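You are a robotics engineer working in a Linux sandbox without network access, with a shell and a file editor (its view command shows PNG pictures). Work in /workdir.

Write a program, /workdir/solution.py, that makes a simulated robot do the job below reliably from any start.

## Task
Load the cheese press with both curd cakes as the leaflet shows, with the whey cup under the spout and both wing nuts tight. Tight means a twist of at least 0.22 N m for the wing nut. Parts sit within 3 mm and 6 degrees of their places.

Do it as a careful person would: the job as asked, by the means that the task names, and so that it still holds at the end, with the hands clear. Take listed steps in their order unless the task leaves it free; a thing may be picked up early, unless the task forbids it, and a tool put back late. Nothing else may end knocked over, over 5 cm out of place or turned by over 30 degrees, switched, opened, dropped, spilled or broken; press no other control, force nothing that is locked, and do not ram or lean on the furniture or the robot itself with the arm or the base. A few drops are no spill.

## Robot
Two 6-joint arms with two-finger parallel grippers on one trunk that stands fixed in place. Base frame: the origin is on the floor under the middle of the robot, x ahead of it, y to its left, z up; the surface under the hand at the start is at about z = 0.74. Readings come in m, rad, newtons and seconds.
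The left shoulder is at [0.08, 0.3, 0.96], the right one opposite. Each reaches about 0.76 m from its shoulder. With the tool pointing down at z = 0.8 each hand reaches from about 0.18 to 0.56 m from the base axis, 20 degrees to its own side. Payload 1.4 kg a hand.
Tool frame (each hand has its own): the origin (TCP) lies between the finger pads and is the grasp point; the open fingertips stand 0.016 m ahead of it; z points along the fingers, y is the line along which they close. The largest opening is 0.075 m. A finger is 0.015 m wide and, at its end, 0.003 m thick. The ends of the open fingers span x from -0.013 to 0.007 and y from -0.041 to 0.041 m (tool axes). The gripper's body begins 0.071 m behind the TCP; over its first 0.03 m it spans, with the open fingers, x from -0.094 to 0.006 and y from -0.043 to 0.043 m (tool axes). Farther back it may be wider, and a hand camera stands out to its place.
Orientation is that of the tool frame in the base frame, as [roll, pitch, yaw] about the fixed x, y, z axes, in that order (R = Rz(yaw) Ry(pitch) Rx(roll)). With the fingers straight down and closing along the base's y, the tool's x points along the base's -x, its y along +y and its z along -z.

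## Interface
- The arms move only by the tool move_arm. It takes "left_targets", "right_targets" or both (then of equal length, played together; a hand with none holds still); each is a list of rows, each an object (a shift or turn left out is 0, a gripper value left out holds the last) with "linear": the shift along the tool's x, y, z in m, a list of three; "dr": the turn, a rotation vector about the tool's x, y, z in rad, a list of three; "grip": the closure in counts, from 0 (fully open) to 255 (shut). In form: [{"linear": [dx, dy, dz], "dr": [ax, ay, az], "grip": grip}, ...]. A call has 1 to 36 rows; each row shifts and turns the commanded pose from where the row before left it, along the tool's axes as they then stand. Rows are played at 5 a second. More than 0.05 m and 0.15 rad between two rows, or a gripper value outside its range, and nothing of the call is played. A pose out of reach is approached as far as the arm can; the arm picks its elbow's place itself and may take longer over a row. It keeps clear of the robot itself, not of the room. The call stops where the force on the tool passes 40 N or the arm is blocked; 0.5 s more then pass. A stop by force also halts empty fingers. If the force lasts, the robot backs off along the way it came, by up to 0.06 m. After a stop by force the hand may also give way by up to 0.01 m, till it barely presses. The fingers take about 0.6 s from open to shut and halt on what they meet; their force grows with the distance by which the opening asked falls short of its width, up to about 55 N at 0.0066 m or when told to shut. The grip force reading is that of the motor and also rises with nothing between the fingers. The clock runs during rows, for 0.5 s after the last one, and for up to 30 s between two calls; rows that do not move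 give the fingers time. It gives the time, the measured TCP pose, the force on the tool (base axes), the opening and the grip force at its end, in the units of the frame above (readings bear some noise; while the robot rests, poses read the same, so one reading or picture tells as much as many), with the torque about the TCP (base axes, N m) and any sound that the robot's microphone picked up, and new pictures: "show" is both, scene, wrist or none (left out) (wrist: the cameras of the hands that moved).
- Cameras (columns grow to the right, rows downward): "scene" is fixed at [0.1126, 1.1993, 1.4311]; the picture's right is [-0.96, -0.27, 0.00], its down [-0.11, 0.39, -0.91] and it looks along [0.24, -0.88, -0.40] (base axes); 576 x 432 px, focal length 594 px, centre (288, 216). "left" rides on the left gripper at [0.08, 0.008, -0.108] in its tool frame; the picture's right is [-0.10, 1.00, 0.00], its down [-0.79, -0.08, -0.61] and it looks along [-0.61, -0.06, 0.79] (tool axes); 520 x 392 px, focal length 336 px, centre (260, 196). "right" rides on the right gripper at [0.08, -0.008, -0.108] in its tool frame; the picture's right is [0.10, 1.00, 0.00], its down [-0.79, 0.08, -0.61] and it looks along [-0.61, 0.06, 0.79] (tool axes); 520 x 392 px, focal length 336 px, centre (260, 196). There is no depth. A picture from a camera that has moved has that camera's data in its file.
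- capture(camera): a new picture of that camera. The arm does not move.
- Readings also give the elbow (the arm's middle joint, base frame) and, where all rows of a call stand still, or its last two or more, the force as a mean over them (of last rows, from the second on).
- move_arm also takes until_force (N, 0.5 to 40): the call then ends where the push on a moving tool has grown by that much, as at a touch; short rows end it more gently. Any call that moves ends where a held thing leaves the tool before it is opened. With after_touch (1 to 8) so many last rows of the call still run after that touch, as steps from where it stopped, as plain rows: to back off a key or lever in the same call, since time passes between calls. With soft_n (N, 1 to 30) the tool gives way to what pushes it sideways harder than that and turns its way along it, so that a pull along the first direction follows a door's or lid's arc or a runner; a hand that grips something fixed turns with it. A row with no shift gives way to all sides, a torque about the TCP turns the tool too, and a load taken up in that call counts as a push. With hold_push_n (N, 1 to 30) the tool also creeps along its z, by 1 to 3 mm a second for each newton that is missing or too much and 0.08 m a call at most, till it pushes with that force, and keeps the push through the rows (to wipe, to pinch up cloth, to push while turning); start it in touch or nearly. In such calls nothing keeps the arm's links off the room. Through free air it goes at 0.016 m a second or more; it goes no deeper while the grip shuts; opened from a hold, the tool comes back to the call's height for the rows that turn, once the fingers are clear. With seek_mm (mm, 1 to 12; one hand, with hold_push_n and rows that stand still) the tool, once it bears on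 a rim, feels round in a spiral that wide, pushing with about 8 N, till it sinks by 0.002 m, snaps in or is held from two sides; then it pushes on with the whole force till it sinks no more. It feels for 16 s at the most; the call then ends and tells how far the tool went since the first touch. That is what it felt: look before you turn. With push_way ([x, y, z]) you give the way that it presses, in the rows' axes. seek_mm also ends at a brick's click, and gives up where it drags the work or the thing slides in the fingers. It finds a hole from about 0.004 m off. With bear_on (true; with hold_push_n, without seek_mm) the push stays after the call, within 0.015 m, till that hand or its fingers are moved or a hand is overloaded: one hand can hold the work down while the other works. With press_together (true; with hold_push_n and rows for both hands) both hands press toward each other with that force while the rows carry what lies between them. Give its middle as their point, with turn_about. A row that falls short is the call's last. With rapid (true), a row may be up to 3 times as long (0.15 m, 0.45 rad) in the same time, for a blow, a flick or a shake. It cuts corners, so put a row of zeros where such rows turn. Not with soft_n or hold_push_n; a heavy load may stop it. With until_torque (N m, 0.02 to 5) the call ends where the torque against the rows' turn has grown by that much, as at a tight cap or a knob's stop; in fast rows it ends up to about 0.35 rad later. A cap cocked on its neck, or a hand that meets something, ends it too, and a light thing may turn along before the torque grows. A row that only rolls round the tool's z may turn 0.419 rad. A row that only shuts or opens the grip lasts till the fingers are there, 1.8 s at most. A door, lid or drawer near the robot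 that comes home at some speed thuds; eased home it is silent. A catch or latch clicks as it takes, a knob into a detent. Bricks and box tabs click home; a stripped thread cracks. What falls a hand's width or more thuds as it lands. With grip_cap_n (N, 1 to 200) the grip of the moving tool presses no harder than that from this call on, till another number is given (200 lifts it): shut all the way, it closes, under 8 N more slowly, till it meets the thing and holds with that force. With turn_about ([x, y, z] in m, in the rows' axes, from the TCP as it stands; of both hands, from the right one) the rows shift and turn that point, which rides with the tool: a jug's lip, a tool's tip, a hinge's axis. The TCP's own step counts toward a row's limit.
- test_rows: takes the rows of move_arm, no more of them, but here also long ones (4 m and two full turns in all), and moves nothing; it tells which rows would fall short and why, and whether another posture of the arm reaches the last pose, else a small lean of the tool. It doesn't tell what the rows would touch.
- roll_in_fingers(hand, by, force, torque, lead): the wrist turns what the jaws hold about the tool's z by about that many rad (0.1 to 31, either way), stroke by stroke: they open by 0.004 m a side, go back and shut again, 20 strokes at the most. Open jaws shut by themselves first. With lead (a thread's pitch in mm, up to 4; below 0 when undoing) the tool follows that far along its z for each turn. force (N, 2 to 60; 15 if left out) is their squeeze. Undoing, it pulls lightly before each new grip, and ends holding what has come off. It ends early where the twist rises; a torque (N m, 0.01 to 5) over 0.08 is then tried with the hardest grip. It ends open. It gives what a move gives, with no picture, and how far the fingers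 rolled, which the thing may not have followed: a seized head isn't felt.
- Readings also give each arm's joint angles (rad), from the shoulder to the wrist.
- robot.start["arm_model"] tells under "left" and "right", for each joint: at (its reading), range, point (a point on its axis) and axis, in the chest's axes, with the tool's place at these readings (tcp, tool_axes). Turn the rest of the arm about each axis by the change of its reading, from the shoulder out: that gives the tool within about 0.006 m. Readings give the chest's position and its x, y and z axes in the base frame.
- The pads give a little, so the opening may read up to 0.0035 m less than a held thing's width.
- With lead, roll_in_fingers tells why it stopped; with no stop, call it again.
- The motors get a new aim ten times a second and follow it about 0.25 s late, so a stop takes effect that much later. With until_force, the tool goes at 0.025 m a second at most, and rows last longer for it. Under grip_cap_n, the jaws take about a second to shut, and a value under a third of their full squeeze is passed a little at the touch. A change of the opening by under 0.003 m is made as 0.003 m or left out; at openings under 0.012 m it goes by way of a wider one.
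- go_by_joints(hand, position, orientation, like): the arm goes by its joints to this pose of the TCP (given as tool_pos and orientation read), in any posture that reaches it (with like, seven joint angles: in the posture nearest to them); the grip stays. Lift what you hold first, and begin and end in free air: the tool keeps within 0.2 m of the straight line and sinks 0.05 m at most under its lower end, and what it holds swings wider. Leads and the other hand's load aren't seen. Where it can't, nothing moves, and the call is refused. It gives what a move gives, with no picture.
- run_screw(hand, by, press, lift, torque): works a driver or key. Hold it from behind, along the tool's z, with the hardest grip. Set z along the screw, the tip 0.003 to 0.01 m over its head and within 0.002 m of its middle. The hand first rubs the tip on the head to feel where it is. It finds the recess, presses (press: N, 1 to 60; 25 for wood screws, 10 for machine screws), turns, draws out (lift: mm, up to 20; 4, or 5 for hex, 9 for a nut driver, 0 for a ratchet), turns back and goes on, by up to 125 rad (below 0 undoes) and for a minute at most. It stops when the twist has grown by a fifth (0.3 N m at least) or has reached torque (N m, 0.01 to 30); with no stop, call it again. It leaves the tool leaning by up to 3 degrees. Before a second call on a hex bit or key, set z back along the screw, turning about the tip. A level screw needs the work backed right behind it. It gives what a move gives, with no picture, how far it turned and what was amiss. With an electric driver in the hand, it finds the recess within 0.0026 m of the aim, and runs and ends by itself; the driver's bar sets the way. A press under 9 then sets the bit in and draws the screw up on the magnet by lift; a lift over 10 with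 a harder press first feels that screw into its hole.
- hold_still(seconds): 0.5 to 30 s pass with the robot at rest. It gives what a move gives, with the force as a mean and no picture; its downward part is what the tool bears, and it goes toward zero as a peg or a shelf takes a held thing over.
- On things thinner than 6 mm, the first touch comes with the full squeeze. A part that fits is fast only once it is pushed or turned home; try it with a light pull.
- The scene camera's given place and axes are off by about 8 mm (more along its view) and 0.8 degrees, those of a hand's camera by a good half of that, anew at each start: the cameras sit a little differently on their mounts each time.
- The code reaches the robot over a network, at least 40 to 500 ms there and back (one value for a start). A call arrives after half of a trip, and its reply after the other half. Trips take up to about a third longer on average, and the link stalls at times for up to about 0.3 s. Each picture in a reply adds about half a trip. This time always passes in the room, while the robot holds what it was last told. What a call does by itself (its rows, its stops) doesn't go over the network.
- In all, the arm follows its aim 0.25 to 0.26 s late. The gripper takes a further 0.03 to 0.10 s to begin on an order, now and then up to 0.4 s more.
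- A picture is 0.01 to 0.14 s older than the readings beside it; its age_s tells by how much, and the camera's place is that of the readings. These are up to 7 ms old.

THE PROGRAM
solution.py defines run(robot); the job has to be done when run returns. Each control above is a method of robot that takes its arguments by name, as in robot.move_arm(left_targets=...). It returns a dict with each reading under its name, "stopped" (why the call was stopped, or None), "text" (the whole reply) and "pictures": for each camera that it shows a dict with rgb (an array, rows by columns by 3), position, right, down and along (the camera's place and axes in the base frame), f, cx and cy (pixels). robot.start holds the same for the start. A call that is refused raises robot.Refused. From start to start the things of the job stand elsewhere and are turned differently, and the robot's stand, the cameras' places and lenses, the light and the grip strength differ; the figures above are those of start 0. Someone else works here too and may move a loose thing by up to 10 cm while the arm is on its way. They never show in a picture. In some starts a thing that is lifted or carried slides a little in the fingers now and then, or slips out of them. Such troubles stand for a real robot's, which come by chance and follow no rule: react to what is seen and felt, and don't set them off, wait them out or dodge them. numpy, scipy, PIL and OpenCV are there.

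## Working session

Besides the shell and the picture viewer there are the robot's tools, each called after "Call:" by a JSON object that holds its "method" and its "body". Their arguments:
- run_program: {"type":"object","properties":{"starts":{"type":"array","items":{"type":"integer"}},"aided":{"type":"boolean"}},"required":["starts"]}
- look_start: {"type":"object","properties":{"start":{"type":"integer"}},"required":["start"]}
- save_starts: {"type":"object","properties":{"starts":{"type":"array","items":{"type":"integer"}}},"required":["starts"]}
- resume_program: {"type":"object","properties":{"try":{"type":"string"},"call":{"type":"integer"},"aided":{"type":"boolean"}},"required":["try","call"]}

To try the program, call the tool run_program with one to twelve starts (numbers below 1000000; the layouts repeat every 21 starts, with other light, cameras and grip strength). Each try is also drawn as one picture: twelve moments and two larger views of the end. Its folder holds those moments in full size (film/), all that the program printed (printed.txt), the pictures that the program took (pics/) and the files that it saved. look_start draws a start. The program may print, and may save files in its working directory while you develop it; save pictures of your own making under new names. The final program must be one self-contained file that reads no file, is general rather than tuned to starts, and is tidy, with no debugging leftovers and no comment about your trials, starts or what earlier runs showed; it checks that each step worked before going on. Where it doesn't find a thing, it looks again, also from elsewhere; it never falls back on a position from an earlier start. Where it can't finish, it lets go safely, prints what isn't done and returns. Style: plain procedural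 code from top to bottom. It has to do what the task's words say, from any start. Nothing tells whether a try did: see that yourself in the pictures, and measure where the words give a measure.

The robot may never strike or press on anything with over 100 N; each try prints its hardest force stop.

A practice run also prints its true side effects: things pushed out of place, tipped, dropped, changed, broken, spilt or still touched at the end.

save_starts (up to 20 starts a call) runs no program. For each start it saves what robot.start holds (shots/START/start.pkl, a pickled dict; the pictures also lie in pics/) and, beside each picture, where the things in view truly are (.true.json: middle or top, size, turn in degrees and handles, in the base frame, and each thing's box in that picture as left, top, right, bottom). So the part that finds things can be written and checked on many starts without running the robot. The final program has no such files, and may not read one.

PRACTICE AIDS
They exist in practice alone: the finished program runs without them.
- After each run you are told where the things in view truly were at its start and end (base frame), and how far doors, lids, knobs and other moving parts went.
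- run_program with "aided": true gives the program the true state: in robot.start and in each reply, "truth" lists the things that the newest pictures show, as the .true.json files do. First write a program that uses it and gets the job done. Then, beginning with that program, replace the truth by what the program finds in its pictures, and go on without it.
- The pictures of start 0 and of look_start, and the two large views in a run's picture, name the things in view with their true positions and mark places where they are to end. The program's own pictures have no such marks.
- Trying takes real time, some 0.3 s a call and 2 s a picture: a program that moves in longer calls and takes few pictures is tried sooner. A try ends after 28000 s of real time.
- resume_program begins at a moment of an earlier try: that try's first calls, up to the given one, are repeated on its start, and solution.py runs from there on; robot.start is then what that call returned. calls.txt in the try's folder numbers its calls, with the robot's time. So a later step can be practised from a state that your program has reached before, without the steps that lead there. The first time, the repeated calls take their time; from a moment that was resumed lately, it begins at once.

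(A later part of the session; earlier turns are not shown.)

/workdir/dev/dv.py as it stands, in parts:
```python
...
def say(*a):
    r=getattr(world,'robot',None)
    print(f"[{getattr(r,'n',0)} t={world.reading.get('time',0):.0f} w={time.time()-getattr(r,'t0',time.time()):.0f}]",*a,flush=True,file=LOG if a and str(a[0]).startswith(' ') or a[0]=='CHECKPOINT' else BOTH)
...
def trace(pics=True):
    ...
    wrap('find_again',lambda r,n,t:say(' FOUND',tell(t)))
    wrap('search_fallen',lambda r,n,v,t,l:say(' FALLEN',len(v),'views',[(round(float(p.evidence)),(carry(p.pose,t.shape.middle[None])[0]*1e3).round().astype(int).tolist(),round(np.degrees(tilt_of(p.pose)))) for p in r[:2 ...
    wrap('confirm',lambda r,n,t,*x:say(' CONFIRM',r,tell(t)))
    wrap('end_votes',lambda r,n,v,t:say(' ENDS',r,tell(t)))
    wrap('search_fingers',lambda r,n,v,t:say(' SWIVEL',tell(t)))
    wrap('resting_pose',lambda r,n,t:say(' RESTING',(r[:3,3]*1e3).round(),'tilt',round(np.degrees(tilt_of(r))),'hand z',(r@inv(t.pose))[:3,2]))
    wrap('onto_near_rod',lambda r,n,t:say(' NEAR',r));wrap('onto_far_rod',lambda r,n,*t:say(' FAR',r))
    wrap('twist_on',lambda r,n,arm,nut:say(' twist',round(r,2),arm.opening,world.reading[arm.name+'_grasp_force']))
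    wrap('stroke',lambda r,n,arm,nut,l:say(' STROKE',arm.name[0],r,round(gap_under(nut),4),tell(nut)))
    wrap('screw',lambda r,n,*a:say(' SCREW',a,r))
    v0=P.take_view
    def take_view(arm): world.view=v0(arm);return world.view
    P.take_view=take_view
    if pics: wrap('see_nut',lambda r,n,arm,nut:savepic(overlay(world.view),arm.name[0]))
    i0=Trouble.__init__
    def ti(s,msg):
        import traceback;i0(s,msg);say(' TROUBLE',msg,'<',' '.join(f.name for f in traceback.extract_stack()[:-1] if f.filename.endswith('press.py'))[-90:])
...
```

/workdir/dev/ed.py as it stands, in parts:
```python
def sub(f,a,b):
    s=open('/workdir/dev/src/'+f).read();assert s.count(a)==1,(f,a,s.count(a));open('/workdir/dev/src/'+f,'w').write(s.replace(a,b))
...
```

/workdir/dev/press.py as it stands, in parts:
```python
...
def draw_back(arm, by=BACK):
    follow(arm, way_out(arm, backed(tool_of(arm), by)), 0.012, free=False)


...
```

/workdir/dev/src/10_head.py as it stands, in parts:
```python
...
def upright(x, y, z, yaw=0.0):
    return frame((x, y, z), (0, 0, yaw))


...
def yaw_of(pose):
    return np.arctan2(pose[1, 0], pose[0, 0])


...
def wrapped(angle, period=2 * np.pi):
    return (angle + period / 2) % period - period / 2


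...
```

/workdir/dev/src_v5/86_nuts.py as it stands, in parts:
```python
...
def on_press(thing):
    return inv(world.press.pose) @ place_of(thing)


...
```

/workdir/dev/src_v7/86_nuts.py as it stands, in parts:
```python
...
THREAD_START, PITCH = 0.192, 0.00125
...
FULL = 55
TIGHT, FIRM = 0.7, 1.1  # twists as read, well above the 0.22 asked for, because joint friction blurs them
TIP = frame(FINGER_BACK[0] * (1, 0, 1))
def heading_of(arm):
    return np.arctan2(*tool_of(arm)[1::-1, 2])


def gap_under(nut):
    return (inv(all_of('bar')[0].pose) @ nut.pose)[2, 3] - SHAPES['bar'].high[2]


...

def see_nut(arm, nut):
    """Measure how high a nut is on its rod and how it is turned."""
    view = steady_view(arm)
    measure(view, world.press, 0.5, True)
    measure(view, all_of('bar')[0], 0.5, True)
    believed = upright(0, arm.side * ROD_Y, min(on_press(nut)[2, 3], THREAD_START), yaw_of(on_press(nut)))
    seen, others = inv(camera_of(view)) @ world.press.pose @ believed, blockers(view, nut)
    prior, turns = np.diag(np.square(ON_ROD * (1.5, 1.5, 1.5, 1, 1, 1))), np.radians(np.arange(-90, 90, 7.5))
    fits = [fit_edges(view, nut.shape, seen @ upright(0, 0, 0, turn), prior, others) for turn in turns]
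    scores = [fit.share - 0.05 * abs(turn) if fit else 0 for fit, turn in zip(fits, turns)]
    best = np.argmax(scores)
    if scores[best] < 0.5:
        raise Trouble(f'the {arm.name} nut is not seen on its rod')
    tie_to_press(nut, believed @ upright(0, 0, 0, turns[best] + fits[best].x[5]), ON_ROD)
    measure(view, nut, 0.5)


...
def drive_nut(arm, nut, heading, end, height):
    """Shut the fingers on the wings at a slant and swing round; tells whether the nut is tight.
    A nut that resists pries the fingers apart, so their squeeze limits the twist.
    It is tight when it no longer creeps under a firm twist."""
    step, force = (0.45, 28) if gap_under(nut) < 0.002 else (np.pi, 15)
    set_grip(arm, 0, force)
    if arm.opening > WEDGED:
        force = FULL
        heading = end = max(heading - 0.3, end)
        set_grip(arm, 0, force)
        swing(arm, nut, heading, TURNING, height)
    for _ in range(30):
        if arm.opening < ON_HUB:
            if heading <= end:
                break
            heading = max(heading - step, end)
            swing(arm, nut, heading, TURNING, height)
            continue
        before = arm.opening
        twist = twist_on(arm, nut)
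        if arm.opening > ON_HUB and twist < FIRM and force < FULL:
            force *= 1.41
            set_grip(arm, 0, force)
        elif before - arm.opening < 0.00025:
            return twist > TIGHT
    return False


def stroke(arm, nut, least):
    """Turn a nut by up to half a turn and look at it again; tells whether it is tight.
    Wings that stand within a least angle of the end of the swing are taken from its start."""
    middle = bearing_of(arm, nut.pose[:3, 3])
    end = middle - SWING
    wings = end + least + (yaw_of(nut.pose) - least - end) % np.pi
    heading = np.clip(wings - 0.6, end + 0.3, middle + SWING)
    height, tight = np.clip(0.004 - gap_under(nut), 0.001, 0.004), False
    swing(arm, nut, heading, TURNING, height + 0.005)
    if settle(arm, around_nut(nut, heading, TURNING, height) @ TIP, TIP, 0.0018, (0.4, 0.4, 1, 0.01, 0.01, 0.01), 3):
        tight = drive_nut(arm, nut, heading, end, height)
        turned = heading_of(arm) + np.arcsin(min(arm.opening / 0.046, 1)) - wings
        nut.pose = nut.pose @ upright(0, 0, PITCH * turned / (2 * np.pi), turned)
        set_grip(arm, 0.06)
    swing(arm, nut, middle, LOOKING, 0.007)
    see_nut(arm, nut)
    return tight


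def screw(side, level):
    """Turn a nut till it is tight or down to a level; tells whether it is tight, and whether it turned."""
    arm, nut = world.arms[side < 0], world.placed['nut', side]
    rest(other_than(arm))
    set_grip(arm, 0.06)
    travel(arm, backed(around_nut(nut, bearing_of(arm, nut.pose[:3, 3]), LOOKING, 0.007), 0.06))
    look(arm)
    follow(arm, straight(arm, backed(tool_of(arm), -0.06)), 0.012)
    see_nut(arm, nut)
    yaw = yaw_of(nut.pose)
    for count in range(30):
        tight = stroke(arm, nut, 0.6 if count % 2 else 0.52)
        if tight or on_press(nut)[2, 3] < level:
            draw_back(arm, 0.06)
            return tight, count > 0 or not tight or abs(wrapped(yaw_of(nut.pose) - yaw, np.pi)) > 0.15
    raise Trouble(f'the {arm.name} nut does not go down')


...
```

```bash
cd /workdir; grep -n "STROKE\|twist\|SCREW\|TROUBLE\|settle False" runs/039_start203/trace.txt | sed -n '/STROKE/,$p' | tail -75 | cut -c1-165; tail -5 runs/039_start203/printed.txt
```

```text
345:[556 t=1097 w=1679]  settle False 3 calls [ 2.4 -1.8  4.8] [-37. -15.   3.]
346:[558 t=1102 w=1685]  STROKE l False 0.005 nut est [596.8 100.3 941.3] yaw -71.0 tilt 0.0 | true [588. 100. 941.] yaw -72.0 tilt 0
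350:[565 t=1127 w=1716]  STROKE l False 0.0043 nut est [596.8 100.3 940.6] yaw 107.9 tilt 0.0 | true [588. 100. 940.] yaw 107.0 tilt 0
354:[572 t=1152 w=1746]  STROKE l False 0.0037 nut est [596.8 100.3 940. ] yaw -70.5 tilt 0.0 | true [588. 100. 939.] yaw -72.0 tilt 0
358:[579 t=1178 w=1776]  STROKE l False 0.0031 nut est [596.8 100.3 939.5] yaw 109.3 tilt 0.0 | true [588. 100. 939.] yaw 108.0 tilt 0
360:[584 t=1193 w=1791]  twist 0.03 0.0158 11.0
362:[588 t=1206 w=1809]  STROKE l False 0.0026 nut est [596.8 100.3 938.9] yaw -70.8 tilt 0.0 | true [588. 100. 938.] yaw -72.0 tilt 0
366:[595 t=1231 w=1842]  STROKE l False 0.0016 nut est [596.7 100.  938. ] yaw 109.6 tilt 0.0 | true [588. 100. 937.] yaw 108.0 tilt 0
367:[596 t=1235 w=1846]  SCREW (1, np.float64(0.18798401466808)) (False, True)
373:[609 t=1271 w=1885]  STROKE r False 0.0065 nut est [598.1 -99.9 943.4] yaw 148.7 tilt 0.0 | true [ 588. -100.  942.] yaw 148.0 tilt 0
376:[616 t=1290 w=1905]  twist 0.01 0.0151 13.3
378:[620 t=1303 w=1922]  STROKE r False 0.006 nut est [598.  -99.9 942.9] yaw -32.1 tilt 0.0 | true [ 588. -100.  942.] yaw -33.0 tilt 0
381:[627 t=1322 w=1941]  twist -0.02 0.0156 13.5
383:[631 t=1335 w=1959]  STROKE r False 0.0055 nut est [ 598.1 -100.   942.4] yaw 148.6 tilt 0.0 | true [ 588. -100.  941.] yaw 148.0 tilt 0
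387:[638 t=1360 w=1986]  STROKE r False 0.0048 nut est [598.  -99.9 941.7] yaw -31.2 tilt 0.0 | true [ 588. -100.  940.] yaw -32.0 tilt 0
391:[647 t=1388 w=2017]  STROKE r False 0.0042 nut est [ 598.  -100.   941.1] yaw 151.8 tilt 0.0 | true [ 588. -100.  940.] yaw 151.0 tilt 0
396:[656 t=1410 w=2042]  STROKE r False 0.004 nut est [598.  -99.8 940.9] yaw 87.3 tilt 0.0 | true [ 588. -100.  940.] yaw 87.0 tilt 0
400:[664 t=1434 w=2072]  STROKE r False 0.0036 nut est [598.  -99.9 940.5] yaw -29.8 tilt 0.0 | true [ 588. -100.  939.] yaw -31.0 tilt 0
403:[672 t=1454 w=2097]  twist -0.05 0.0314 14.6
405:[676 t=1462 w=2111]  twist -0.01 0.0312 19.8
407:[680 t=1469 w=2124]  twist -0.01 0.0312 29.5
409:[684 t=1476 w=2136]  twist 0.03 0.031 40.2
411:[688 t=1483 w=2152]  twist -0.01 0.031 49.9
413:[691 t=1489 w=2161]  STROKE r False 0.0033 nut est [597.9 -99.7 940.2] yaw -49.7 tilt 0.0 | true [ 588. -100.  939.] yaw -51.0 tilt 0
417:[699 t=1517 w=2191]  STROKE r False 0.0029 nut est [598.  -99.8 939.8] yaw 150.8 tilt 0.0 | true [ 588. -100.  939.] yaw 150.0 tilt 0
421:[705 t=1532 w=2209]  TROUBLE the right arm stopped in row 5 (right hand): the held thing left the tool; the commanded pose is now the measured one < insist tight
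422:[708 t=1538 w=2226]  twist 1.04 0.0271 51.1
423:[711 t=1544 w=2241]  twist 1.04 0.0271 51.1
425:[714 t=1550 w=2249]  STROKE r True 0.0021 nut est [597.7 -99.3 939. ] yaw 95.4 tilt 0.0 | true [ 588. -100.  938.] yaw 94.0 tilt 0
426:[715 t=1555 w=2253]  SCREW (-1, np.float64(0.18792685908420137)) (np.True_, True)
432:[728 t=1585 w=2288]  twist -0.08 0.0156 25.5
434:[737 t=1606 w=2320]  STROKE l False 0.0014 nut est [596.9 100.3 937.7] yaw -69.6 tilt 0.0 | true [588. 100. 937.] yaw -71.0 tilt 0
438:[750 t=1641 w=2366]  STROKE l False 0.0009 nut est [596.9 100.3 937.2] yaw 109.4 tilt 0.0 | true [588. 100. 936.] yaw 108.0 tilt 0
442:[763 t=1676 w=2427]  STROKE l False 0.0006 nut est [597.  100.4 936.9] yaw -71.1 tilt 0.0 | true [588. 100. 936.] yaw -72.0 tilt 0
446:[776 t=1711 w=2498]  STROKE l False 0.0006 nut est [596.9 100.3 936.8] yaw 109.7 tilt 0.0 | true [588. 100. 935.] yaw 109.0 tilt 0
448:[781 t=1725 w=2527]  twist 0.39 0.0154 22.4
449:[786 t=1736 w=2563]  twist 0.13 0.0151 24.3
450:[791 t=1748 w=2602]  twist 0.75 0.025 24.6
452:[795 t=1755 w=2626]  twist 0.93 0.019 35.0
454:[799 t=1762 w=2644]  twist 1.67 0.0185 51.2
456:[802 t=1767 w=2651]  STROKE l True 0.0007 nut est [597.  100.4 936.9] yaw -28.8 tilt 0.0 | true [588. 100. 935.] yaw -29.0 tilt 0
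457:[803 t=1771 w=2654]  SCREW (1, np.float64(0.18395820675398245)) (np.True_, True)
461:[815 t=1797 w=2679]  settle False 3 calls [ 5.2 -1.7  9.1] [ -1. -23.   1.]
462:[817 t=1801 w=2685]  STROKE r False 0.0014 nut est [ 598.1 -100.2  938.3] yaw 94.6 tilt 0.1 | true [ 588. -100.  938.] yaw 96.0 tilt 0
466:[830 t=1835 w=2732]  STROKE r False 0.0011 nut est [ 598.3 -100.3  938.1] yaw -29.6 tilt 0.1 | true [ 588. -100.  938.] yaw -29.0 tilt 1
467:[833 t=1844 w=2742]  TROUBLE the right arm fell short of its aim < insist tighten_nuts screw stroke settle follow play
469:[834 t=1845 w=2743]  TROUBLE the right arm cannot reach that far < insist empty_hands draw_back way_out straight through
476:[847 t=1873 w=2784]  TROUBLE the right arm stopped in row 7 (right hand): the held thing left the tool; the commanded pose is now the measured one < insist tight
478:[850 t=1879 w=2793]  STROKE r False 0.0009 nut est [597.9 -99.8 937.9] yaw -90.3 tilt 0.0 | true [ 588. -100.  938.] yaw -90.0 tilt 1
479:[854 t=1889 w=2802]  settle False 3 calls [2.8 0.4 3.8] [-49.  19.   5.]
480:[856 t=1893 w=2807]  STROKE r False 0.0009 nut est [598.  -99.8 938. ] yaw -90.3 tilt 0.0 | true [ 588. -100.  938.] yaw -90.0 tilt 1
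481:[860 t=1903 w=2816]  settle False 3 calls [ 7.2  1.  13.1] [-22. -26.   3.]
482:[862 t=1906 w=2821]  STROKE r False 0.0008 nut est [598.  -99.9 937.9] yaw -90.4 tilt 0.0 | true [ 588. -100.  938.] yaw -90.0 tilt 1
483:[866 t=1916 w=2831]  settle False 3 calls [3.  0.4 5.4] [-35.  11.  10.]
484:[868 t=1920 w=2837]  STROKE r False 0.001 nut est [598.1 -99.9 938. ] yaw -90.0 tilt 0.0 | true [ 588. -100.  938.] yaw -90.0 tilt 1
487:[876 t=1938 w=2869]  twist 0.66 0.0182 24.0
488:[879 t=1944 w=2887]  twist 0.43 0.0166 24.1
490:[886 t=1963 w=2920]  STROKE r False 0.0013 nut est [ 598.3 -100.   938.4] yaw 131.7 tilt 0.0 | true [ 588. -100.  937.] yaw 133.0 tilt 0
491:[890 t=1975 w=2929]  settle False 3 calls [5.6 3.2 9.3] [ -8. -19.  26.]
493:[894 t=1982 w=2947]  STROKE r False 0.0009 nut est [ 598.1 -100.   938. ] yaw 69.0 tilt 0.0 | true [ 588. -100.  937.] yaw 69.0 tilt 1
496:[902 t=2000 w=2975]  twist 0.61 0.0245 23.5
498:[906 t=2008 w=2993]  twist 0.76 0.0223 29.6
500:[910 t=2015 w=3012]  twist 0.82 0.0154 51.5
502:[917 t=2031 w=3055]  STROKE r False 0.0011 nut est [ 598.4 -100.3  938.2] yaw -25.0 tilt 0.0 | true [ 588. -100.  937.] yaw -25.0 tilt 0
503:[921 t=2042 w=3064]  settle False 3 calls [-0.2  1.9  6.4] [-0. -3. 13.]
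504:[923 t=2047 w=3072]  STROKE r False 0.0012 nut est [ 598.3 -100.1  938.3] yaw -24.6 tilt 0.0 | true [ 588. -100.  937.] yaw -25.0 tilt 0
508:[933 t=2070 w=3115]  twist 0.66 0.0403 51.0
510:[936 t=2076 w=3122]  STROKE r False 0.0013 nut est [ 598.3 -100.1  938.4] yaw -31.7 tilt 0.0 | true [ 588. -100.  937.] yaw -32.0 tilt 0
514:[946 t=2100 w=3163]  twist 0.77 0.0389 50.8
516:[949 t=2105 w=3170]  STROKE r True 0.0013 nut est [ 598.2 -100.1  938.4] yaw -39.2 tilt 0.0 | true [ 588. -100.  937.] yaw -41.0 tilt 0
517:[950 t=2110 w=3174]  SCREW (-1, np.float64(0.18600228407896466)) (np.True_, True)
522:[963 t=2140 w=3219]  twist 0.78 0.023 25.4
524:[967 t=2147 w=3238]  twist 1.24 0.0228 39.2
526:[970 t=2152 w=3247]  STROKE l True 0.0001 nut est [597.  100.4 936.6] yaw -29.1 tilt 0.0 | true [588. 100. 935.] yaw -28.0 tilt 0
527:[971 t=2156 w=3251]  SCREW (1, np.float64(0.1841703268527215)) (np.True_, np.False_)
Mishap: the cup is not where it was.
Mishap: the right arm fell short of its aim.
[971 t=2156 w=3251] ALL DONE
```

```bash
cd /workdir; python3 - <<'EOF'
import sys; sys.path.insert(0,'dev')
from ed import *
f='dev/src/86_nuts.py'
sub(f,"TIGHT, FIRM = 0.7, 1.1  # twists as read, well above the 0.22 asked for, because joint friction blurs them",
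"SLIDING, TIGHT, FIRM = 0.33, 0.7, 1.1  # twists as read, well above the 0.22 asked for, because joint friction blurs them")
sub(f,'''    """Shut the fingers on the wings at a slant and swing round; tells whether the nut is tight.
    A nut that resists pries the fingers apart, so their squeeze limits the twist.
    It is tight when it no longer creeps under a firm twist."""''','''    """Shut the fingers on the wings at a slant and swing round.
    A nut that resists pries the fingers apart, so their squeeze limits the twist.
    Returns the twist under which it no longer creeps, or 0 where it has turned all the way."""''')
sub(f,'''            return twist > TIGHT
    return False
''','''            return twist
    return 0
''')
sub(f,'''"""Turn a nut by up to half a turn and look at it again; tells whether it is tight.''','''"""Turn a nut by up to half a turn and look at it again; returns the twist that it withstood and its turn.''')
sub(f,"    height, tight = np.clip(0.004 - gap_under(nut), 0.001, 0.004), False","    height, twist, turn = np.clip(0.004 - gap_under(nut), 0.001, 0.004), 0, 0")
sub(f,'''        tight = drive_nut(arm, nut, heading, end, height)
        turned = heading_of(arm) + np.arcsin(min(arm.opening / 0.046, 1)) - wings
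        nut.pose = nut.pose @ upright(0, 0, PITCH * turned / (2 * np.pi), turned)
''','''        twist = drive_nut(arm, nut, heading, end, height)
        turn = heading_of(arm) + np.arcsin(min(arm.opening / 0.046, 1)) - wings
        nut.pose = nut.pose @ upright(0, 0, PITCH * turn / (2 * np.pi), turn)
''')
sub(f,'''    see_nut(arm, nut)
    return tight
''','''    see_nut(arm, nut)
    return twist, turn + wrapped(yaw_of(nut.pose) - wings - turn, np.pi)
''')
sub(f,'''    """Turn a nut till it is tight or down to a level; tells whether it is tight, and whether it turned."""''',
'''    """Turn a nut till it is tight or down to a level; tells whether it is tight, and whether it turned.
    It is tight as well when the hardest grip has twice slid over its wings and left it standing."""''')
sub(f,'''    yaw = yaw_of(nut.pose)
    for count in range(30):
        tight = stroke(arm, nut, 0.6 if count % 2 else 0.52)
        if tight or on_press(nut)[2, 3] < level:
            draw_back(arm, 0.06)
            return tight, count > 0 or not tight or abs(wrapped(yaw_of(nut.pose) - yaw, np.pi)) > 0.15
''','''    turned = stalls = 0
    for count in range(30):
        twist, turn = stroke(arm, nut, 0.6 if count % 2 else 0.52)
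        turned, stalls = turned + turn, stalls + (twist > SLIDING) if abs(turn) < 0.05 else 0
        tight = twist > TIGHT or stalls == 2
        if tight or on_press(nut)[2, 3] < level:
            draw_back(arm, 0.06)
            return tight, abs(turned) > 0.15
''')
sub('dev/dv.py',"say(' STROKE',arm.name[0],r,","say(' STROKE',arm.name[0],np.round(r,2),")
EOF
awk '/CHECKPOINT 09/{p=1} p' runs/039_start205/trace.txt | cut -c1-230 | grep -v " settle\| grip (0.0" | head -130
```

```text
[356 t=661 w=1113] CHECKPOINT 09
[356 t=661 w=1116]  TAKE nut r 1.3 w44 l40 h19 nut est [ 601.1 -461.   751. ] yaw -70.7 tilt 0.0 | true [ 609. -457.  751.] yaw -74.0 tilt 0
[360 t=678 w=1134]  look r nut0.96
[362 t=681 w=1139]  look r nut0.96
[364 t=684 w=1144]  look r nut0.85
[370 t=696 w=1155]  grip (0, 20) -> 0.0428 15.9
[372 t=699 w=1160]  look r nut0.87 nut est [ 600.5 -460.5  774.9] yaw -71.2 tilt 0.3 | true [ 608. -457.  774.] yaw -74.0 tilt 0
[372 t=699 w=1160]  TAKEN nut est [ 600.5 -460.5  774.9] yaw -71.2 tilt 0.3 | true [ 608. -457.  774.] yaw -74.0 tilt 0
[373 t=703 w=1166]  TROUBLE the right arm stopped in row 9 (right hand): the held thing left the tool; the commanded pose is now the measured one < insist load put travel follow play
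[374 t=704 w=1167]  grip (0, 20) -> 0.0 41.6
[377 t=709 w=1172]  look r pre0.90 pan0.73 nut0.00
[377 t=709 w=1172]  search nut [(0.39, 0.2, [552, -306]), (0.0, 0.0, [612, -70]), (0.0, 0.0, [630, -73]), (0.0, 0.0, [612, -52])]
[379 t=713 w=1175]  look r pre0.95 boa0.86 mou0.89 bar0.94 pan0.76 nut0.00
[379 t=713 w=1176]  search nut [(0.38, 0.22, [479, -148]), (0.31, 0.17, [468, -148]), (0.0, 0.0, [633, -70]), (0.0, 0.0, [615, -73])]
[381 t=719 w=1181]  look r 
[381 t=719 w=1181]  search nut [(0.36, 0.19, [460, -151]), (0.33, 0.18, [491, -143]), (0.0, 0.0, [633, -70]), (0.0, 0.0, [612, -70])]
[381 t=719 w=1182]  search nut [(0.36, 0.19, [460, -151]), (0.33, 0.18, [491, -143]), (0.0, 0.0, [633, -70]), (0.0, 0.0, [612, -70])]
[381 t=719 w=1208]  FALLEN 3 views [(41, [555, -307, 749], 125), (41, [555, -307, 748], 125), (2, [569, -105, 809], 126), (0, [586, -284, 751], 0)]
[383 t=747 w=1234]  look r pre0.87 boa0.00 pan0.92 nut0.98
[385 t=751 w=1239]  look r nut0.96
[385 t=751 w=1239]  CONFIRM True nut est [ 554.9 -306.6  748. ] yaw 99.8 tilt 125.4 | true [ 563. -303.  748.] yaw -81.0 tilt 125
[385 t=751 w=1239]  FOUND nut est [ 554.9 -306.6  748. ] yaw 99.8 tilt 125.4 | true [ 563. -303.  748.] yaw -81.0 tilt 125
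[385 t=751 w=1241]  TAKE nut r 15.0 w44 l5 h9 nut est [ 554.9 -306.6  748. ] yaw 99.8 tilt 125.4 | true [ 563. -303.  748.] yaw -81.0 tilt 125
[388 t=758 w=1249]  look r pre0.98 boa1.00 nut0.85
[390 t=760 w=1253]  look r pre0.97 boa0.67 nut0.98
[392 t=763 w=1257]  look r boa0.90 nut0.96
[396 t=773 w=1267]  grip (0, 20) -> 0.0172 16.4
[396 t=773 w=1267]  TROUBLE the fingers missed the nut < insist load fetch take shut_on
[398 t=778 w=1273]  TAKE nut r 15.5 w44 l5 h5 nut est [ 555.1 -307.   748.3] yaw 99.4 tilt 125.4 | true [ 578. -301.  748.] yaw -81.0 tilt 125
[401 t=783 w=1279]  LOOSEN nut
[401 t=783 w=1279]  look r pre0.85 boa0.68 nut0.92
[401 t=783 w=1279]  TROUBLE the right arm cannot reach that far < insist load fetch take travel
[401 t=783 w=1281]  TAKE nut r 16.4 w44 l10 h7 nut est [ 568.4 -305.7  749.1] yaw 99.5 tilt 125.4 | true [ 578. -301.  748.] yaw -81.0 tilt 125
[404 t=789 w=1287]  look r pre0.94 nut0.91
[406 t=792 w=1291]  look r pre0.94 nut0.97
[408 t=795 w=1295]  look r nut0.94
[414 t=809 w=1313]  grip (0, 20) -> 0.0 40.0
[414 t=809 w=1313]  TROUBLE the fingers missed the nut < insist load fetch take shut_on
[416 t=814 w=1320]  TAKE nut r 16.9 w44 l10 h7 nut est [ 568.5 -305.5  749.2] yaw 99.4 tilt 125.4 | true [ 575. -304.  749.] yaw -82.0 tilt 90
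[419 t=820 w=1328]  look r pre0.89 nut0.00
[419 t=820 w=1328]  TROUBLE the nut is not where it was < insist load fetch take sight
[422 t=824 w=1333]  look r pre0.89 boa0.98 nut0.00
[422 t=824 w=1333]  search nut [(0.45, 0.22, [565, -309]), (0.0, 0.0, [639, -67]), (0.0, 0.0, [621, -67]), (0.0, 0.0, [639, -40])]
[424 t=828 w=1338]  look r pre0.91 boa0.80 mou0.91 bar0.85 pan0.68 nut0.00
[424 t=828 w=1339]  search nut [(0.41, 0.22, [566, -308]), (0.0, 0.0, [639, -64]), (0.0, 0.0, [621, -67]), (0.0, 0.0, [639, -37])]
[426 t=834 w=1347]  look r 
[426 t=834 w=1347]  search nut [(0.44, 0.22, [565, -308]), (0.0, 0.0, [639, -67]), (0.0, 0.0, [621, -67]), (0.0, 0.0, [639, -37])]
[426 t=834 w=1348]  search nut [(0.44, 0.22, [565, -308]), (0.0, 0.0, [639, -67]), (0.0, 0.0, [621, -67]), (0.0, 0.0, [639, -37])]
[426 t=834 w=1373]  FALLEN 3 views [(37, [566, -307, 750], 92), (37, [567, -307, 749], 90), (3, [562, -99, 811], 128), (0, [639, -67, 751], 0)]
[428 t=862 w=1399]  look r pre0.87 boa0.67 nut0.88
[430 t=866 w=1404]  look r nut0.85
[430 t=866 w=1404]  CONFIRM True nut est [ 566.7 -307.3  749.1] yaw 98.2 tilt 90.5 | true [ 575. -304.  749.] yaw -82.0 tilt 90
[430 t=866 w=1404]  FOUND nut est [ 566.7 -307.3  749.1] yaw 98.2 tilt 90.5 | true [ 575. -304.  749.] yaw -82.0 tilt 90
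[430 t=866 w=1407]  TAKE nut r 11.5 w43 l10 h1 nut est [ 566.7 -307.3  749.1] yaw 98.2 tilt 90.5 | true [ 575. -304.  749.] yaw -82.0 tilt 90
[433 t=873 w=1416]  look r pre0.92 nut0.88
[435 t=876 w=1420]  look r pre1.00 nut0.91
[437 t=879 w=1424]  look r nut0.90
[443 t=892 w=1439]  grip (0, 20) -> 0.0272 15.6
[443 t=892 w=1439]  TROUBLE the fingers missed the nut < insist load fetch take shut_on
[445 t=896 w=1447]  TAKE nut r 12.0 w43 l9 h0 nut est [ 566.2 -307.6  749.8] yaw 98.2 tilt 90.8 | true [ 575. -310.  749.] yaw -91.0 tilt 90
[448 t=903 w=1456]  LOOSEN nut
[448 t=903 w=1456]  look r pre0.92 nut0.83
[450 t=906 w=1460]  look r nut0.85
[452 t=909 w=1464]  look r nut0.88
[454 t=915 w=1471]  grip (0, 20) -> 0.012 19.2
[454 t=915 w=1471]  TROUBLE the fingers missed the nut < insist load fetch take shut_on
[456 t=920 w=1480]  TAKE nut r 12.6 w43 l9 h-8 nut est [ 566.9 -314.1  749. ] yaw 90.0 tilt 90.8 | true [ 570. -318.  749.] yaw -120.0 tilt 90
[459 t=927 w=1487]  look r pre1.00 nut0.00
[459 t=927 w=1487]  TROUBLE the nut is not where it was < insist load fetch take sight
[462 t=931 w=1492]  look r pre0.90 boa0.97 nut0.00
[462 t=931 w=1492]  search nut [(0.34, 0.17, [562, -318]), (0.0, 0.0, [639, -67]), (0.0, 0.0, [618, -67]), (0.0, 0.0, [639, -52])]
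[464 t=934 w=1496]  look r pre0.92 boa0.79 mou0.79 bar0.83 nut0.00
[464 t=934 w=1496]  search nut [(0.44, 0.2, [561, -322]), (0.29, 0.13, [464, -149]), (0.0, 0.0, [639, -64]), (0.0, 0.0, [618, -64])]
[466 t=941 w=1502]  look r 
[466 t=941 w=1502]  search nut [(0.43, 0.2, [561, -322]), (0.0, 0.0, [639, -67]), (0.0, 0.0, [639, -52]), (0.0, 0.0, [621, -67])]
[466 t=941 w=1502]  search nut [(0.43, 0.2, [561, -322]), (0.0, 0.0, [639, -67]), (0.0, 0.0, [639, -52]), (0.0, 0.0, [621, -67])]
[466 t=941 w=1524]  FALLEN 3 views [(36, [563, -321, 748], 90), (30, [563, -321, 748], 92), (1, [415, -698, 744], 92), (0, [470, -681, 749], 67)]
[468 t=967 w=1544]  look r pre0.86 boa1.00 nut0.92
[470 t=971 w=1548]  look r nut0.92
[470 t=971 w=1548]  CONFIRM True nut est [ 563.  -321.4  748.3] yaw 59.9 tilt 90.1 | true [ 570. -318.  749.] yaw -120.0 tilt 90
[470 t=971 w=1548]  FOUND nut est [ 563.  -321.4  748.3] yaw 59.9 tilt 90.1 | true [ 570. -318.  749.] yaw -120.0 tilt 90
[470 t=971 w=1550]  TAKE nut r 4.7 w43 l10 h30 nut est [ 563.  -321.4  748.3] yaw 59.9 tilt 90.1 | true [ 570. -318.  749.] yaw -120.0 tilt 90
[473 t=977 w=1557]  look r nut0.89
[475 t=979 w=1560]  look r nut0.97
[477 t=982 w=1564]  look r nut0.93
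[480 t=989 w=1570]  grip (0, 20) -> 0.0424 16.1
[481 t=991 w=1573]  TROUBLE the right arm stopped in row 4 (right hand): the held thing left the tool; the commanded pose is now the measured one < insist load fetch take rise follow play
[481 t=991 w=1573] NOT DONE the right nut
[482 t=992 w=1574]  grip (0, 20) -> 0.0092 0.0
[485 t=1000 w=1581]  END cpu 185 MB 344Traceback (most recent call last):
  File "<stdin>", line 4, in <module>
  File "/workdir/dev/ed.py", line 2, in sub
    s=open('/workdir/dev/src/'+f).read();assert s.count(a)==1,(f,a,s.count(a));open('/workdir/dev/src/'+f,'w').write(s.replace(a,b))
      ~~~~^^^^^^^^^^^^^^^^^^^^^^^
FileNotFoundError: [Errno 2] No such file or directory: '/workdir/dev/src/dev/src/86_nuts.py'
```

```bash
cd /workdir; python3 - <<'EOF'
import sys; sys.path.insert(0,'dev')
from ed import *
f='86_nuts.py'
sub(f,"TIGHT, FIRM = 0.7, 1.1  # twists as read, well above the 0.22 asked for, because joint friction blurs them",
"SLIDING, TIGHT, FIRM = 0.33, 0.7, 1.1  # twists as read, well above the 0.22 asked for, because joint friction blurs them")
sub(f,'''    """Shut the fingers on the wings at a slant and swing round; tells whether the nut is tight.
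    A nut that resists pries the fingers apart, so their squeeze limits the twist.
    It is tight when it no longer creeps under a firm twist."""''','''    """Shut the fingers on the wings at a slant and swing round.
    A nut that resists pries the fingers apart, so their squeeze limits the twist.
    Returns the twist under which it no longer creeps, or 0 where it has turned all the way."""''')
sub(f,'''            return twist > TIGHT
    return False
''','''            return twist
    return 0
''')
sub(f,'''"""Turn a nut by up to half a turn and look at it again; tells whether it is tight.''','''"""Turn a nut by up to half a turn and look at it again; returns the twist that it withstood and its turn.''')
sub(f,"    height, tight = np.clip(0.004 - gap_under(nut), 0.001, 0.004), False","    height, twist, turn = np.clip(0.004 - gap_under(nut), 0.001, 0.004), 0, 0")
sub(f,'''        tight = drive_nut(arm, nut, heading, end, height)
        turned = heading_of(arm) + np.arcsin(min(arm.opening / 0.046, 1)) - wings
        nut.pose = nut.pose @ upright(0, 0, PITCH * turned / (2 * np.pi), turned)
''','''        twist = drive_nut(arm, nut, heading, end, height)
        turn = heading_of(arm) + np.arcsin(min(arm.opening / 0.046, 1)) - wings
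        nut.pose = nut.pose @ upright(0, 0, PITCH * turn / (2 * np.pi), turn)
''')
sub(f,'''    see_nut(arm, nut)
    return tight
''','''    see_nut(arm, nut)
    return twist, turn + wrapped(yaw_of(nut.pose) - wings - turn, np.pi)
''')
sub(f,'''    """Turn a nut till it is tight or down to a level; tells whether it is tight, and whether it turned."""''',
'''    """Turn a nut till it is tight or down to a level; tells whether it is tight, and whether it turned.
    It is tight as well when the hardest grip has twice slid over its wings and left it standing."""''')
sub(f,'''    yaw = yaw_of(nut.pose)
    for count in range(30):
        tight = stroke(arm, nut, 0.6 if count % 2 else 0.52)
        if tight or on_press(nut)[2, 3] < level:
            draw_back(arm, 0.06)
            return tight, count > 0 or not tight or abs(wrapped(yaw_of(nut.pose) - yaw, np.pi)) > 0.15
''','''    turned = stalls = 0
    for count in range(30):
        twist, turn = stroke(arm, nut, 0.6 if count % 2 else 0.52)
        turned += turn
        stalls = stalls + (twist > SLIDING) if abs(turn) < 0.05 else 0
        tight = twist > TIGHT or stalls == 2
        if tight or on_press(nut)[2, 3] < level:
            draw_back(arm, 0.06)
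            return tight, abs(turned) > 0.15
''')
EOF
sed -i "s/say(' STROKE',arm.name\[0\],r,/say(' STROKE',arm.name[0],np.round(r,2),/" dev/dv.py; cat dev/src/70_plan.py; sed -n 1,125p dev/src/80_handle.py
```

```text
# ---------------------------------------------------------------- choosing grips

PAD = np.array([0.003, 0, 0.014])
ANY = np.radians(np.arange(-180, 180, 10))
LEANS = np.radians(np.arange(10, 66, 5))
BACK = 0.045
TIPS_BACK = 0.42  # a part that is let go with less tilt ends upright


def hold(point, width, force, headings=ANY, spare=0.020, squeeze=0.0, leans=LEANS, roll=0.0):
    """A way to hold a part: where the pads go, and from which sides of it the fingers may come."""
    return Record(point=np.array(point, float), width=width, force=force, headings=headings, leans=leans,
                  opening=min(width + spare, OPEN), squeeze=squeeze, roll=roll)


HOLDS = dict(
    cup=[hold((0, 0, 0.024), 0.0488, 12)],
    pan=[hold((-0.056, 0, 0.0058), 0.0238, 200, [0])],
    mould=[hold((0, 0, 0.048), 0.0592, 10)],
    cake=[hold((0, 0, 0.035), 0.051, 3, squeeze=0.005)],
    follower=[hold((0, 0, 0.034), 0.022, 25)],
    bar=[hold((s * -0.055, 0, 0.0058), 0.032, 200, [np.pi * (s < 0)]) for s in SIDES],
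    nut=[hold((0, 0, 0.0052), 0.018, 30, np.radians([-10, 0, 10, 170, 180, 190]), 0.024),
         hold((0, 0, 0.009), 0.044, 20, np.radians([-90, 90])),
         hold((0, 0, 0.0144), 0.043, 20, ANY[np.abs(np.sin(ANY)) > 0.9], leans=np.radians(np.arange(60, 111, 5)))])
BY_ENDS = {kind: [hold((0, 0, length / 2), length, way.force, [0, np.pi], squeeze=way.squeeze, roll=np.pi / 2)]
           for kind, length in dict(cup=0.044, mould=0.070, cake=0.045).items() for way in HOLDS[kind]}


def grip_pose(way, heading, lean):
    """The tool in the frame of the part that it holds."""
    return frame(way.point, (way.roll, 0, 0)) @ leaning((0, 0, 0), heading, lean) @ frame(-PAD)


def backed(pose, by):
    return pose @ frame((0, 0, -by))


def grip_costs(arm, thing, place, grips, rise, opening, slack=0.0):
    """How awkward each grip is where the thing stands at a place, comes from above or goes up.
    There may be many places for one grip instead."""
    poses = place @ grips
    stops = np.stack([poses, backed(poses, BACK / 2), backed(poses, BACK), shifted(poses, rise * UP)], 1)
    room = np.full(len(poses), -1.0)
    outward = np.einsum('nij,ni->jn', poses[:, :2, :3], unit(poses[:, :2, 3] - arm.base[:2]))
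    natural = ((outward[2] > -0.15) | (outward[0] < -0.3)) & (poses[:, 2, 2] < 0.35)
    if natural.any():
        room[natural] = solve_joints(arm, stops[natural])[1].reshape(-1, 4).min(1) + 20 * slack
    costs = np.full(len(poses), np.inf)
    fit = room > 0
    if fit.any():
        skin, around = hand_skin(opening), scenery(thing)
        tips = skin[:, 2] > -0.012
        stops, aloft = stops[fit].reshape(-1, 4, 4), frame(2 * UP)
        body = clearance(stops, skin[~tips], around).reshape(-1, 4).min(1)
        own = clearance(aloft @ (inv(place) @ poses)[fit], skin[skin[:, 2] < -0.06], [(thing.shape, aloft)])
        body = np.minimum(body, 0.005 + own)
        ends = clearance(stops, skin[tips], around).reshape(-1, 4).min(1)
        cost = 0.15 / (room[fit] + 0.1) + (0.007 / np.maximum(body, 1e-4)) ** 2 + 0.003 / np.maximum(ends, 1e-4)
        costs[fit] = np.where((body + slack > 0.003) & (ends + slack > 0.001), cost, np.inf)
    return costs


def hidden_from(eyes, point, apart_from):
    """From which places other things hide a point."""
    return np.any([covered(shape, carry(inv(at), eyes), carry(inv(at), point[None])[0], 0.004)
                   for shape, at in scenery(apart_from)], axis=0)


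def taking_costs(arm, thing, way, leans):
    """All grips of one way, lean by lean, and how awkward they are where the thing is now.
    The camera should have a free view, and grips that have not worked are less welcome."""
    grips = np.array([grip_pose(way, heading, lean) for lean in leans for heading in way.headings])
    poses, point = thing.pose @ grips, carry(thing.pose, way.point[None])[0]
    costs = grip_costs(arm, thing, thing.pose, grips, 0.025, way.opening) + 8 * max(-arm.side * thing.pose[1, 3] - 0.05, 0)
    costs += sum(1.5 * hidden_from((backed(poses, back) @ arm.mount)[:, :3, 3], point, thing) for back in (0, BACK))
    costs += sum(0.5 * (norm(poses - tried, axis=(1, 2)) < 0.5) for tried in thing.tried)
    return grips, costs.reshape(len(leans), -1)


def plan_move(arm, thing, goal, rise, turns):
    """The best grip to carry a thing to a goal, where it may stand at any of some turns."""
    plans = []
    for way in HOLDS[thing.kind]:
        grips, costs = taking_costs(arm, thing, way, way.leans)
        costs += 0.4 * (way.leans[:, None] - 0.55) ** 2
        for turn in (0,) if way.headings is ANY or np.isinf(costs).all() else turns:
            putting = grip_costs(arm, thing, goal @ upright(0, 0, 0, turn), grips, rise, way.width + 0.010).reshape(costs.shape)
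            total = (costs + (putting.min(1, keepdims=True) if way.headings is ANY else putting)).ravel()
            plans.append(Record(arm=arm, thing=thing, way=way, grip=grips[total.argmin()], turn=turn, cost=total.min()))
    return cheapest(plans)


def unhandy(lean):
    """The cost of a grip that leans too far for standing a part on the table."""
    return 10 * np.maximum(np.abs(lean - 0.15) - 0.75, 0)


def plan_pick_up(thing):
    """The best grip on a fallen thing; one by its ends only serves to carry it into the open."""
    plans, leans = [], np.radians(np.arange(-175, 180, 5))
    for arm in world.arms:
        for way in HOLDS[thing.kind] + BY_ENDS.get(thing.kind, []):
            grips, costs = taking_costs(arm, thing, way, leans)
            total = (costs + (25 if way.roll else unhandy(leans[:, None]))).ravel()
            plans.append(Record(arm=arm, thing=thing, way=way, grip=grips[total.argmin()], cost=total.min()))
    return cheapest(plans)


def free_places(thing):
    """Open places on the table, spread out from the middle in front of the press."""
    grid = np.array([(x, y, TABLE + 0.005) for x in np.arange(0.30, 0.56, 0.03) for y in np.arange(-0.51, 0.52, 0.03)])
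    gaps = np.min([distance(shape, carry(inv(at), grid)) for shape, at in scenery(thing)], axis=0)
    gaps -= norm(thing.shape.skin[:, :2], axis=1).max()
    places = []
    for k in np.argsort(norm(grid[:, :2] - (0.33, 0), axis=1) - 4 * np.minimum(gaps, 0.05)):
        if gaps[k] > 0.02 and all(norm(grid[k] - place[:3, 3]) > 0.1 for place in places):
            places.append(upright(*grid[k, :2], TABLE))
    return places[:10]


def resting_pose(thing):
    """Where on the table to let go of a held thing: so that it stands, if the grip allows,
    or else lies low, and so that it is easy to take again."""
    arm, way, leans = thing.holder, thing.holder.way, np.radians(np.arange(-50, 66, 5))
    poses = np.array([leaning((0, 0, 0), heading, lean) @ thing.pose for heading in ANY[::2] for lean in leans])
    middles = carry(poses, thing.shape.middle[None])[:, 0]
    lowest, tilts = carry(poses, thing.shape.skin)[..., 2].min(1), tilt_of(poses)
    unsteady = np.where(tilts < TIPS_BACK, 12 * tilts, 20 + 3 * np.abs(tilts - np.pi / 2) + 400 * (middles[:, 2] - lowest))
    heading = np.arctan2(-thing.pose[1, 0], thing.pose[1, 1])
    options = []
    for place in free_places(thing)[:6]:
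        at = shifted(poses, place[:3, 3] - np.c_[middles[:, :2], lowest])
        costs = unsteady + grip_costs(arm, thing, at, inv(thing.pose), 0.02, way.width + 0.010, 0.001)
        best = costs.reshape(-1, len(leans)).argmin(1) + np.arange(0, len(at), len(leans))
        again = [unhandy(lean) + grip_costs(hand, thing, at[best], grip_pose(way, heading + turn, lean), 0.025, way.opening)
                 for hand in world.arms for turn in (0, np.pi) for lean in (-1.4, -1.05, -0.75, 0.6, 1.05, 1.35, 1.65)]
        costs = costs[best] + np.minimum(np.min(again, axis=0), 18) + 4 * abs(place[1, 3])
        options.append(Record(cost=costs.min(), pose=at[best[costs.argmin()]]))
    if not options or np.isinf(cheapest(options).cost):
        raise Trouble(f'there is nowhere to put the {thing.kind} down')
    return cheapest(options).pose


def cheapest(plans):
    return min(plans, key=lambda plan: plan.cost)


def best_turn(thing, goal, rise, turns):
    """How to turn a thing at its goal, now that it shows how it sits in the fingers."""
    arm = thing.holder
    grips = np.array([upright(0, 0, 0, turn) @ inv(thing.pose) for turn in turns])
    costs = grip_costs(arm, thing, goal, grips, rise, arm.way.width + 0.010, 0.002)
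    if np.isinf(costs).all():
        raise Trouble(f'the {thing.kind} sits badly in the fingers')
    return turns[costs.argmin()]


# ---------------------------------------------------------------- taking and putting

LEVEL = (1, 1, 0.5, 0.025, 0.025, 0.002)
SQUARE = (1, 1, 0.5, 0.04, 0.04, 0.06)
GRIPPED = np.array([0.0004, 0.001, 0.0004, 0.008, 0.02, 0.008])
RELEASED = np.array([0.0008, 0.0008, 0.0015, 0.02, 0.02, 0.01])
ASKEW = np.array([0.002, 0.002, 0.002, 0.05, 0.05, 0.03])
ASIDE = np.array([step * axis for step in (0, 1, -1, 2, -2) for axis in np.eye(3)[:2]])


def loose_things():
    return [thing for thing in world.things if thing.kind in HOLDS and not thing.done and not thing.holder]


def shut_on(arm, thing, way):
    if way.squeeze:
        set_grip(arm, way.width - 0.001, way.force)
    set_grip(arm, 0, way.force)
    if abs(arm.opening - way.width + max(way.squeeze, 0.001)) > 0.004:
        raise Trouble(f'the fingers missed the {thing.kind}')
    hand_over(thing, arm)
    arm.way = way
    refresh_drive(arm, slice(3, 4), 0)
    thing.pose = shifted(thing.pose, (0, -carry(thing.pose, way.point[None])[0, 1], 0))
    loosen(thing, GRIPPED, inv(thing.pose))
    if way.squeeze:
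        thing.shape = squeezed(thing.shape, thing.pose[1, :3], arm.opening / way.width)


def sinking(arm, pose):
    """How a pose that rides on the tool, and the joints, move for each metre that the shoulder alone lowers it."""
    tool, rates = chain(arm, joints_of(arm))
    rate = rates[:3, 1] + np.cross(rates[3:, 1], pose[:3, 3] - tool[:3, 3])
    return rate / -rate[2], np.eye(6)[1] / -rate[2]


def way_out(arm, pose):
    """The straight way to a pose higher up or, where that is out of reach, as long a lift by the shoulder."""
    try:
        return straight(arm, pose)
    except Trouble:
        return [joints_of(arm) - sinking(arm, tool_of(arm))[1] * norm((pose - tool_of(arm))[:3, 3])]


def rise(arm, by):
    """Lift straight up, also under a load that is heavier than thought."""
    goal = shifted(tool_of(arm), by * UP)
    for _ in range(4):
        follow(arm, way_out(arm, goal), 0.012)
        if (goal - tool_of(arm))[2, 3] < 0.005:
            return
    raise Trouble(f'the {arm.name} arm does not come up')


def draw_back(arm, by=BACK):
    follow(arm, way_out(arm, backed(tool_of(arm), by)), 0.012, free=False)


def take(plan):
    """Close in on a thing in steps, measuring it at each, and lift it."""
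    arm, thing = plan.arm, plan.thing
    if np.isinf(plan.cost):
        raise Trouble(f'there is no way to take the {thing.kind}')
    rest(other_than(arm))
    set_grip(arm, plan.way.opening)
    grip = thing.pose @ plan.grip
    thing.tried.append(grip)
    travel(arm, reachable(arm, [shifted(backed(grip, back), up * UP) for back in (0.10, 0.07, BACK) for up in (0.04, 0.02, 0)]))
    view = sight(arm, thing)
    for other in loose_things():
        if other.share == 0 and norm((other.pose - grip)[:2, 3]) < 0.25:
            spot(other, [view], 0.12, 0.72)
    travel(arm, backed(thing.pose @ plan.grip, BACK))
    sight(arm, thing)
    if np.isinf(grip_costs(arm, thing, thing.pose, plan.grip[None], 0.025, plan.way.opening, 0.002)[0]):
        raise Trouble(f'there is no room to take the {thing.kind} that way')
    follow(arm, straight(arm, shifted(thing.pose @ plan.grip, 0.004 * UP)), 0.012)
    sight(arm, thing)
    settle(arm, thing.pose @ plan.grip @ frame(PAD), frame(PAD), 0.001, (1, 1, 1, 0.04, 0.04, 0.04), 5)
    shut_on(arm, thing, plan.way)
    thing.source, thing.tried = place_of(thing)[:3, 3], []
    rise(arm, 0.025)
    sight(arm, thing)


def let_go(arm, height):
    """Open the fingers round a thing that then stands at this height, and draw them back."""
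    thing = arm.held
    set_grip(arm, arm.way.width + 0.010)
    hand_over(thing, None)
    loosen(thing, RELEASED)
    thing.pose = shifted(thing.pose, (height - thing.pose[2, 3]) * UP)
    draw_back(arm)


def set_down(thing, place):
    arm = thing.holder
    travel(arm, shifted(place, 0.02 * UP) @ inv(thing.pose))
    look(arm)
    settle(arm, shifted(place, 0.01 * UP), thing.pose, 0.002, LEVEL, 2)
    follow(arm, straight(arm, shifted(place, -0.002 * UP) @ inv(thing.pose)), 0.004, free=False)
    let_go(arm, place[2, 3])
    thing.source = place[:3, 3]
    if tilt_of(place) > TIPS_BACK:
        loosen(thing, TUMBLED)
    elif tilt_of(place) > 0.02:
        reset_thing(thing, upright(*thing.pose[:2, 3], TABLE, yaw_of(thing.pose)), STANDING)
    look(arm, thing)
    thing.lost = not thing.share
    if thing.lost:
        find_again(thing)
    check_ends(thing)


def rod_frame(side, height, yaw=0.0):
    return world.press.pose @ upright(0, side * ROD_Y, height, yaw)


def watch_rod(arm, side):
    """Hold the camera near the top of a rod."""
    top = rod_frame(side, ROD_TOP)[:3, 3]
    travel(arm, reachable(arm, [leaning(top + (-away * np.cos(heading), -away * np.sin(heading), 0.05), heading, lean)
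                                for heading in -arm.side * np.radians([70, 60, 50, 40]) for lean in (0.6, 0.75)
                                for away in (0.06, 0.09, 0.12)]))
```

```bash
cd /workdir; awk '/CHECKPOINT 09/{p=1} p' runs/039_start205/trace.txt | cut -c1-150 | grep " settle\| grip\|TAKE" | head -60; ls runs/039_start205/ov | sed -n '/^038/,/^049/p' | tr '\n' ' '
```

```text
[356 t=661 w=1116]  TAKE nut r 1.3 w44 l40 h19 nut est [ 601.1 -461.   751. ] yaw -70.7 tilt 0.0 | true [ 609. -457.  751.] yaw -74.0 tilt 0
[358 t=674 w=1127]  grip (0.064,) -> 0.0636 0.1
[369 t=693 w=1152]  settle True 5 calls [ 0.6 -0.3  0.5] [6. 5. 2.]
[370 t=696 w=1155]  grip (0, 20) -> 0.0428 15.9
[372 t=699 w=1160]  TAKEN nut est [ 600.5 -460.5  774.9] yaw -71.2 tilt 0.3 | true [ 608. -457.  774.] yaw -74.0 tilt 0
[374 t=704 w=1167]  grip (0, 20) -> 0.0 41.6
[375 t=706 w=1168]  grip (0.075,) -> 0.0752 0.0
[385 t=751 w=1241]  TAKE nut r 15.0 w44 l5 h9 nut est [ 554.9 -306.6  748. ] yaw 99.8 tilt 125.4 | true [ 563. -303.  748.] yaw -81.0 tilt 125
[386 t=755 w=1245]  grip (0.064,) -> 0.064 0.1
[395 t=769 w=1262]  settle True 3 calls [ 0.  -0.2  0.1] [-8. -4.  1.]
[396 t=773 w=1267]  grip (0, 20) -> 0.0172 16.4
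[397 t=775 w=1269]  grip (0.06,) -> 0.0596 0.1
[398 t=778 w=1273]  TAKE nut r 15.5 w44 l5 h5 nut est [ 555.1 -307.   748.3] yaw 99.4 tilt 125.4 | true [ 578. -301.  748.] yaw -81.0 tilt 125
[399 t=781 w=1276]  grip (0.064,) -> 0.0636 0.0
[401 t=783 w=1281]  TAKE nut r 16.4 w44 l10 h7 nut est [ 568.4 -305.7  749.1] yaw 99.5 tilt 125.4 | true [ 578. -301.  748.] yaw -81.0 tilt 125
[402 t=787 w=1284]  grip (0.064,) -> 0.0636 0.0
[413 t=804 w=1306]  settle True 5 calls [-1.  -0.4 -0.7] [ 6.  1. -0.]
[414 t=809 w=1313]  grip (0, 20) -> 0.0 40.0
[415 t=811 w=1315]  grip (0.06,) -> 0.06 0.1
[416 t=814 w=1320]  TAKE nut r 16.9 w44 l10 h7 nut est [ 568.5 -305.5  749.2] yaw 99.4 tilt 125.4 | true [ 575. -304.  749.] yaw -82.0 tilt 90
[417 t=817 w=1324]  grip (0.064,) -> 0.064 0.1
[420 t=822 w=1329]  grip (0.075,) -> 0.0748 0.0
[430 t=866 w=1407]  TAKE nut r 11.5 w43 l10 h1 nut est [ 566.7 -307.3  749.1] yaw 98.2 tilt 90.5 | true [ 575. -304.  749.] yaw -82.0 tilt 90
[431 t=870 w=1412]  grip (0.063,) -> 0.0628 0.1
[442 t=888 w=1434]  settle True 5 calls [-0.6  0.  -0.3] [-14.   0.  -5.]
[443 t=892 w=1439]  grip (0, 20) -> 0.0272 15.6
[444 t=893 w=1441]  grip (0.06,) -> 0.0604 0.0
[445 t=896 w=1447]  TAKE nut r 12.0 w43 l9 h0 nut est [ 566.2 -307.6  749.8] yaw 98.2 tilt 90.8 | true [ 575. -310.  749.] yaw -91.0 tilt 90
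[446 t=900 w=1450]  grip (0.063,) -> 0.0632 0.0
[453 t=911 w=1466]  settle True 1 calls [-0.1  0.5 -0.2] [-5. -6. -1.]
[454 t=915 w=1471]  grip (0, 20) -> 0.012 19.2
[455 t=917 w=1473]  grip (0.06,) -> 0.0596 0.1
[456 t=920 w=1480]  TAKE nut r 12.6 w43 l9 h-8 nut est [ 566.9 -314.1  749. ] yaw 90.0 tilt 90.8 | true [ 570. -318.  749.] yaw -120.0 tilt 90
[457 t=924 w=1484]  grip (0.063,) -> 0.0628 0.0
[460 t=928 w=1489]  grip (0.075,) -> 0.0748 0.1
[470 t=971 w=1550]  TAKE nut r 4.7 w43 l10 h30 nut est [ 563.  -321.4  748.3] yaw 59.9 tilt 90.1 | true [ 570. -318.  749.] yaw -120.0 tilt 90
[471 t=974 w=1553]  grip (0.063,) -> 0.0628 0.0
[479 t=986 w=1568]  settle True 2 calls [-0.6  0.2 -0.6] [ 1. -2.  2.]
[480 t=989 w=1570]  grip (0, 20) -> 0.0424 16.1
[482 t=992 w=1574]  grip (0, 20) -> 0.0092 0.0
[483 t=994 w=1575]  grip (0.06,) -> 0.0596 0.2
0381_r.jpg 0383_r.jpg 0385_r.jpg 0388_r.jpg 0390_r.jpg 0392_r.jpg 0401_r.jpg 0404_r.jpg 0406_r.jpg 0408_r.jpg 0419_r.jpg 0422_r.jpg 0424_r.jpg 0426_r.jpg 0428_r.jpg 0430_r.jpg 0433_r.jpg 0435_r.jpg 0437_r.jpg 0448_r.jpg 0450_r.jpg 0452_r.jpg 0459_r.jpg 0462_r.jpg 0464_r.jpg 0466_r.jpg 0468_r.jpg 0470_r.jpg 0473_r.jpg 0475_r.jpg 0477_r.jpg 
```

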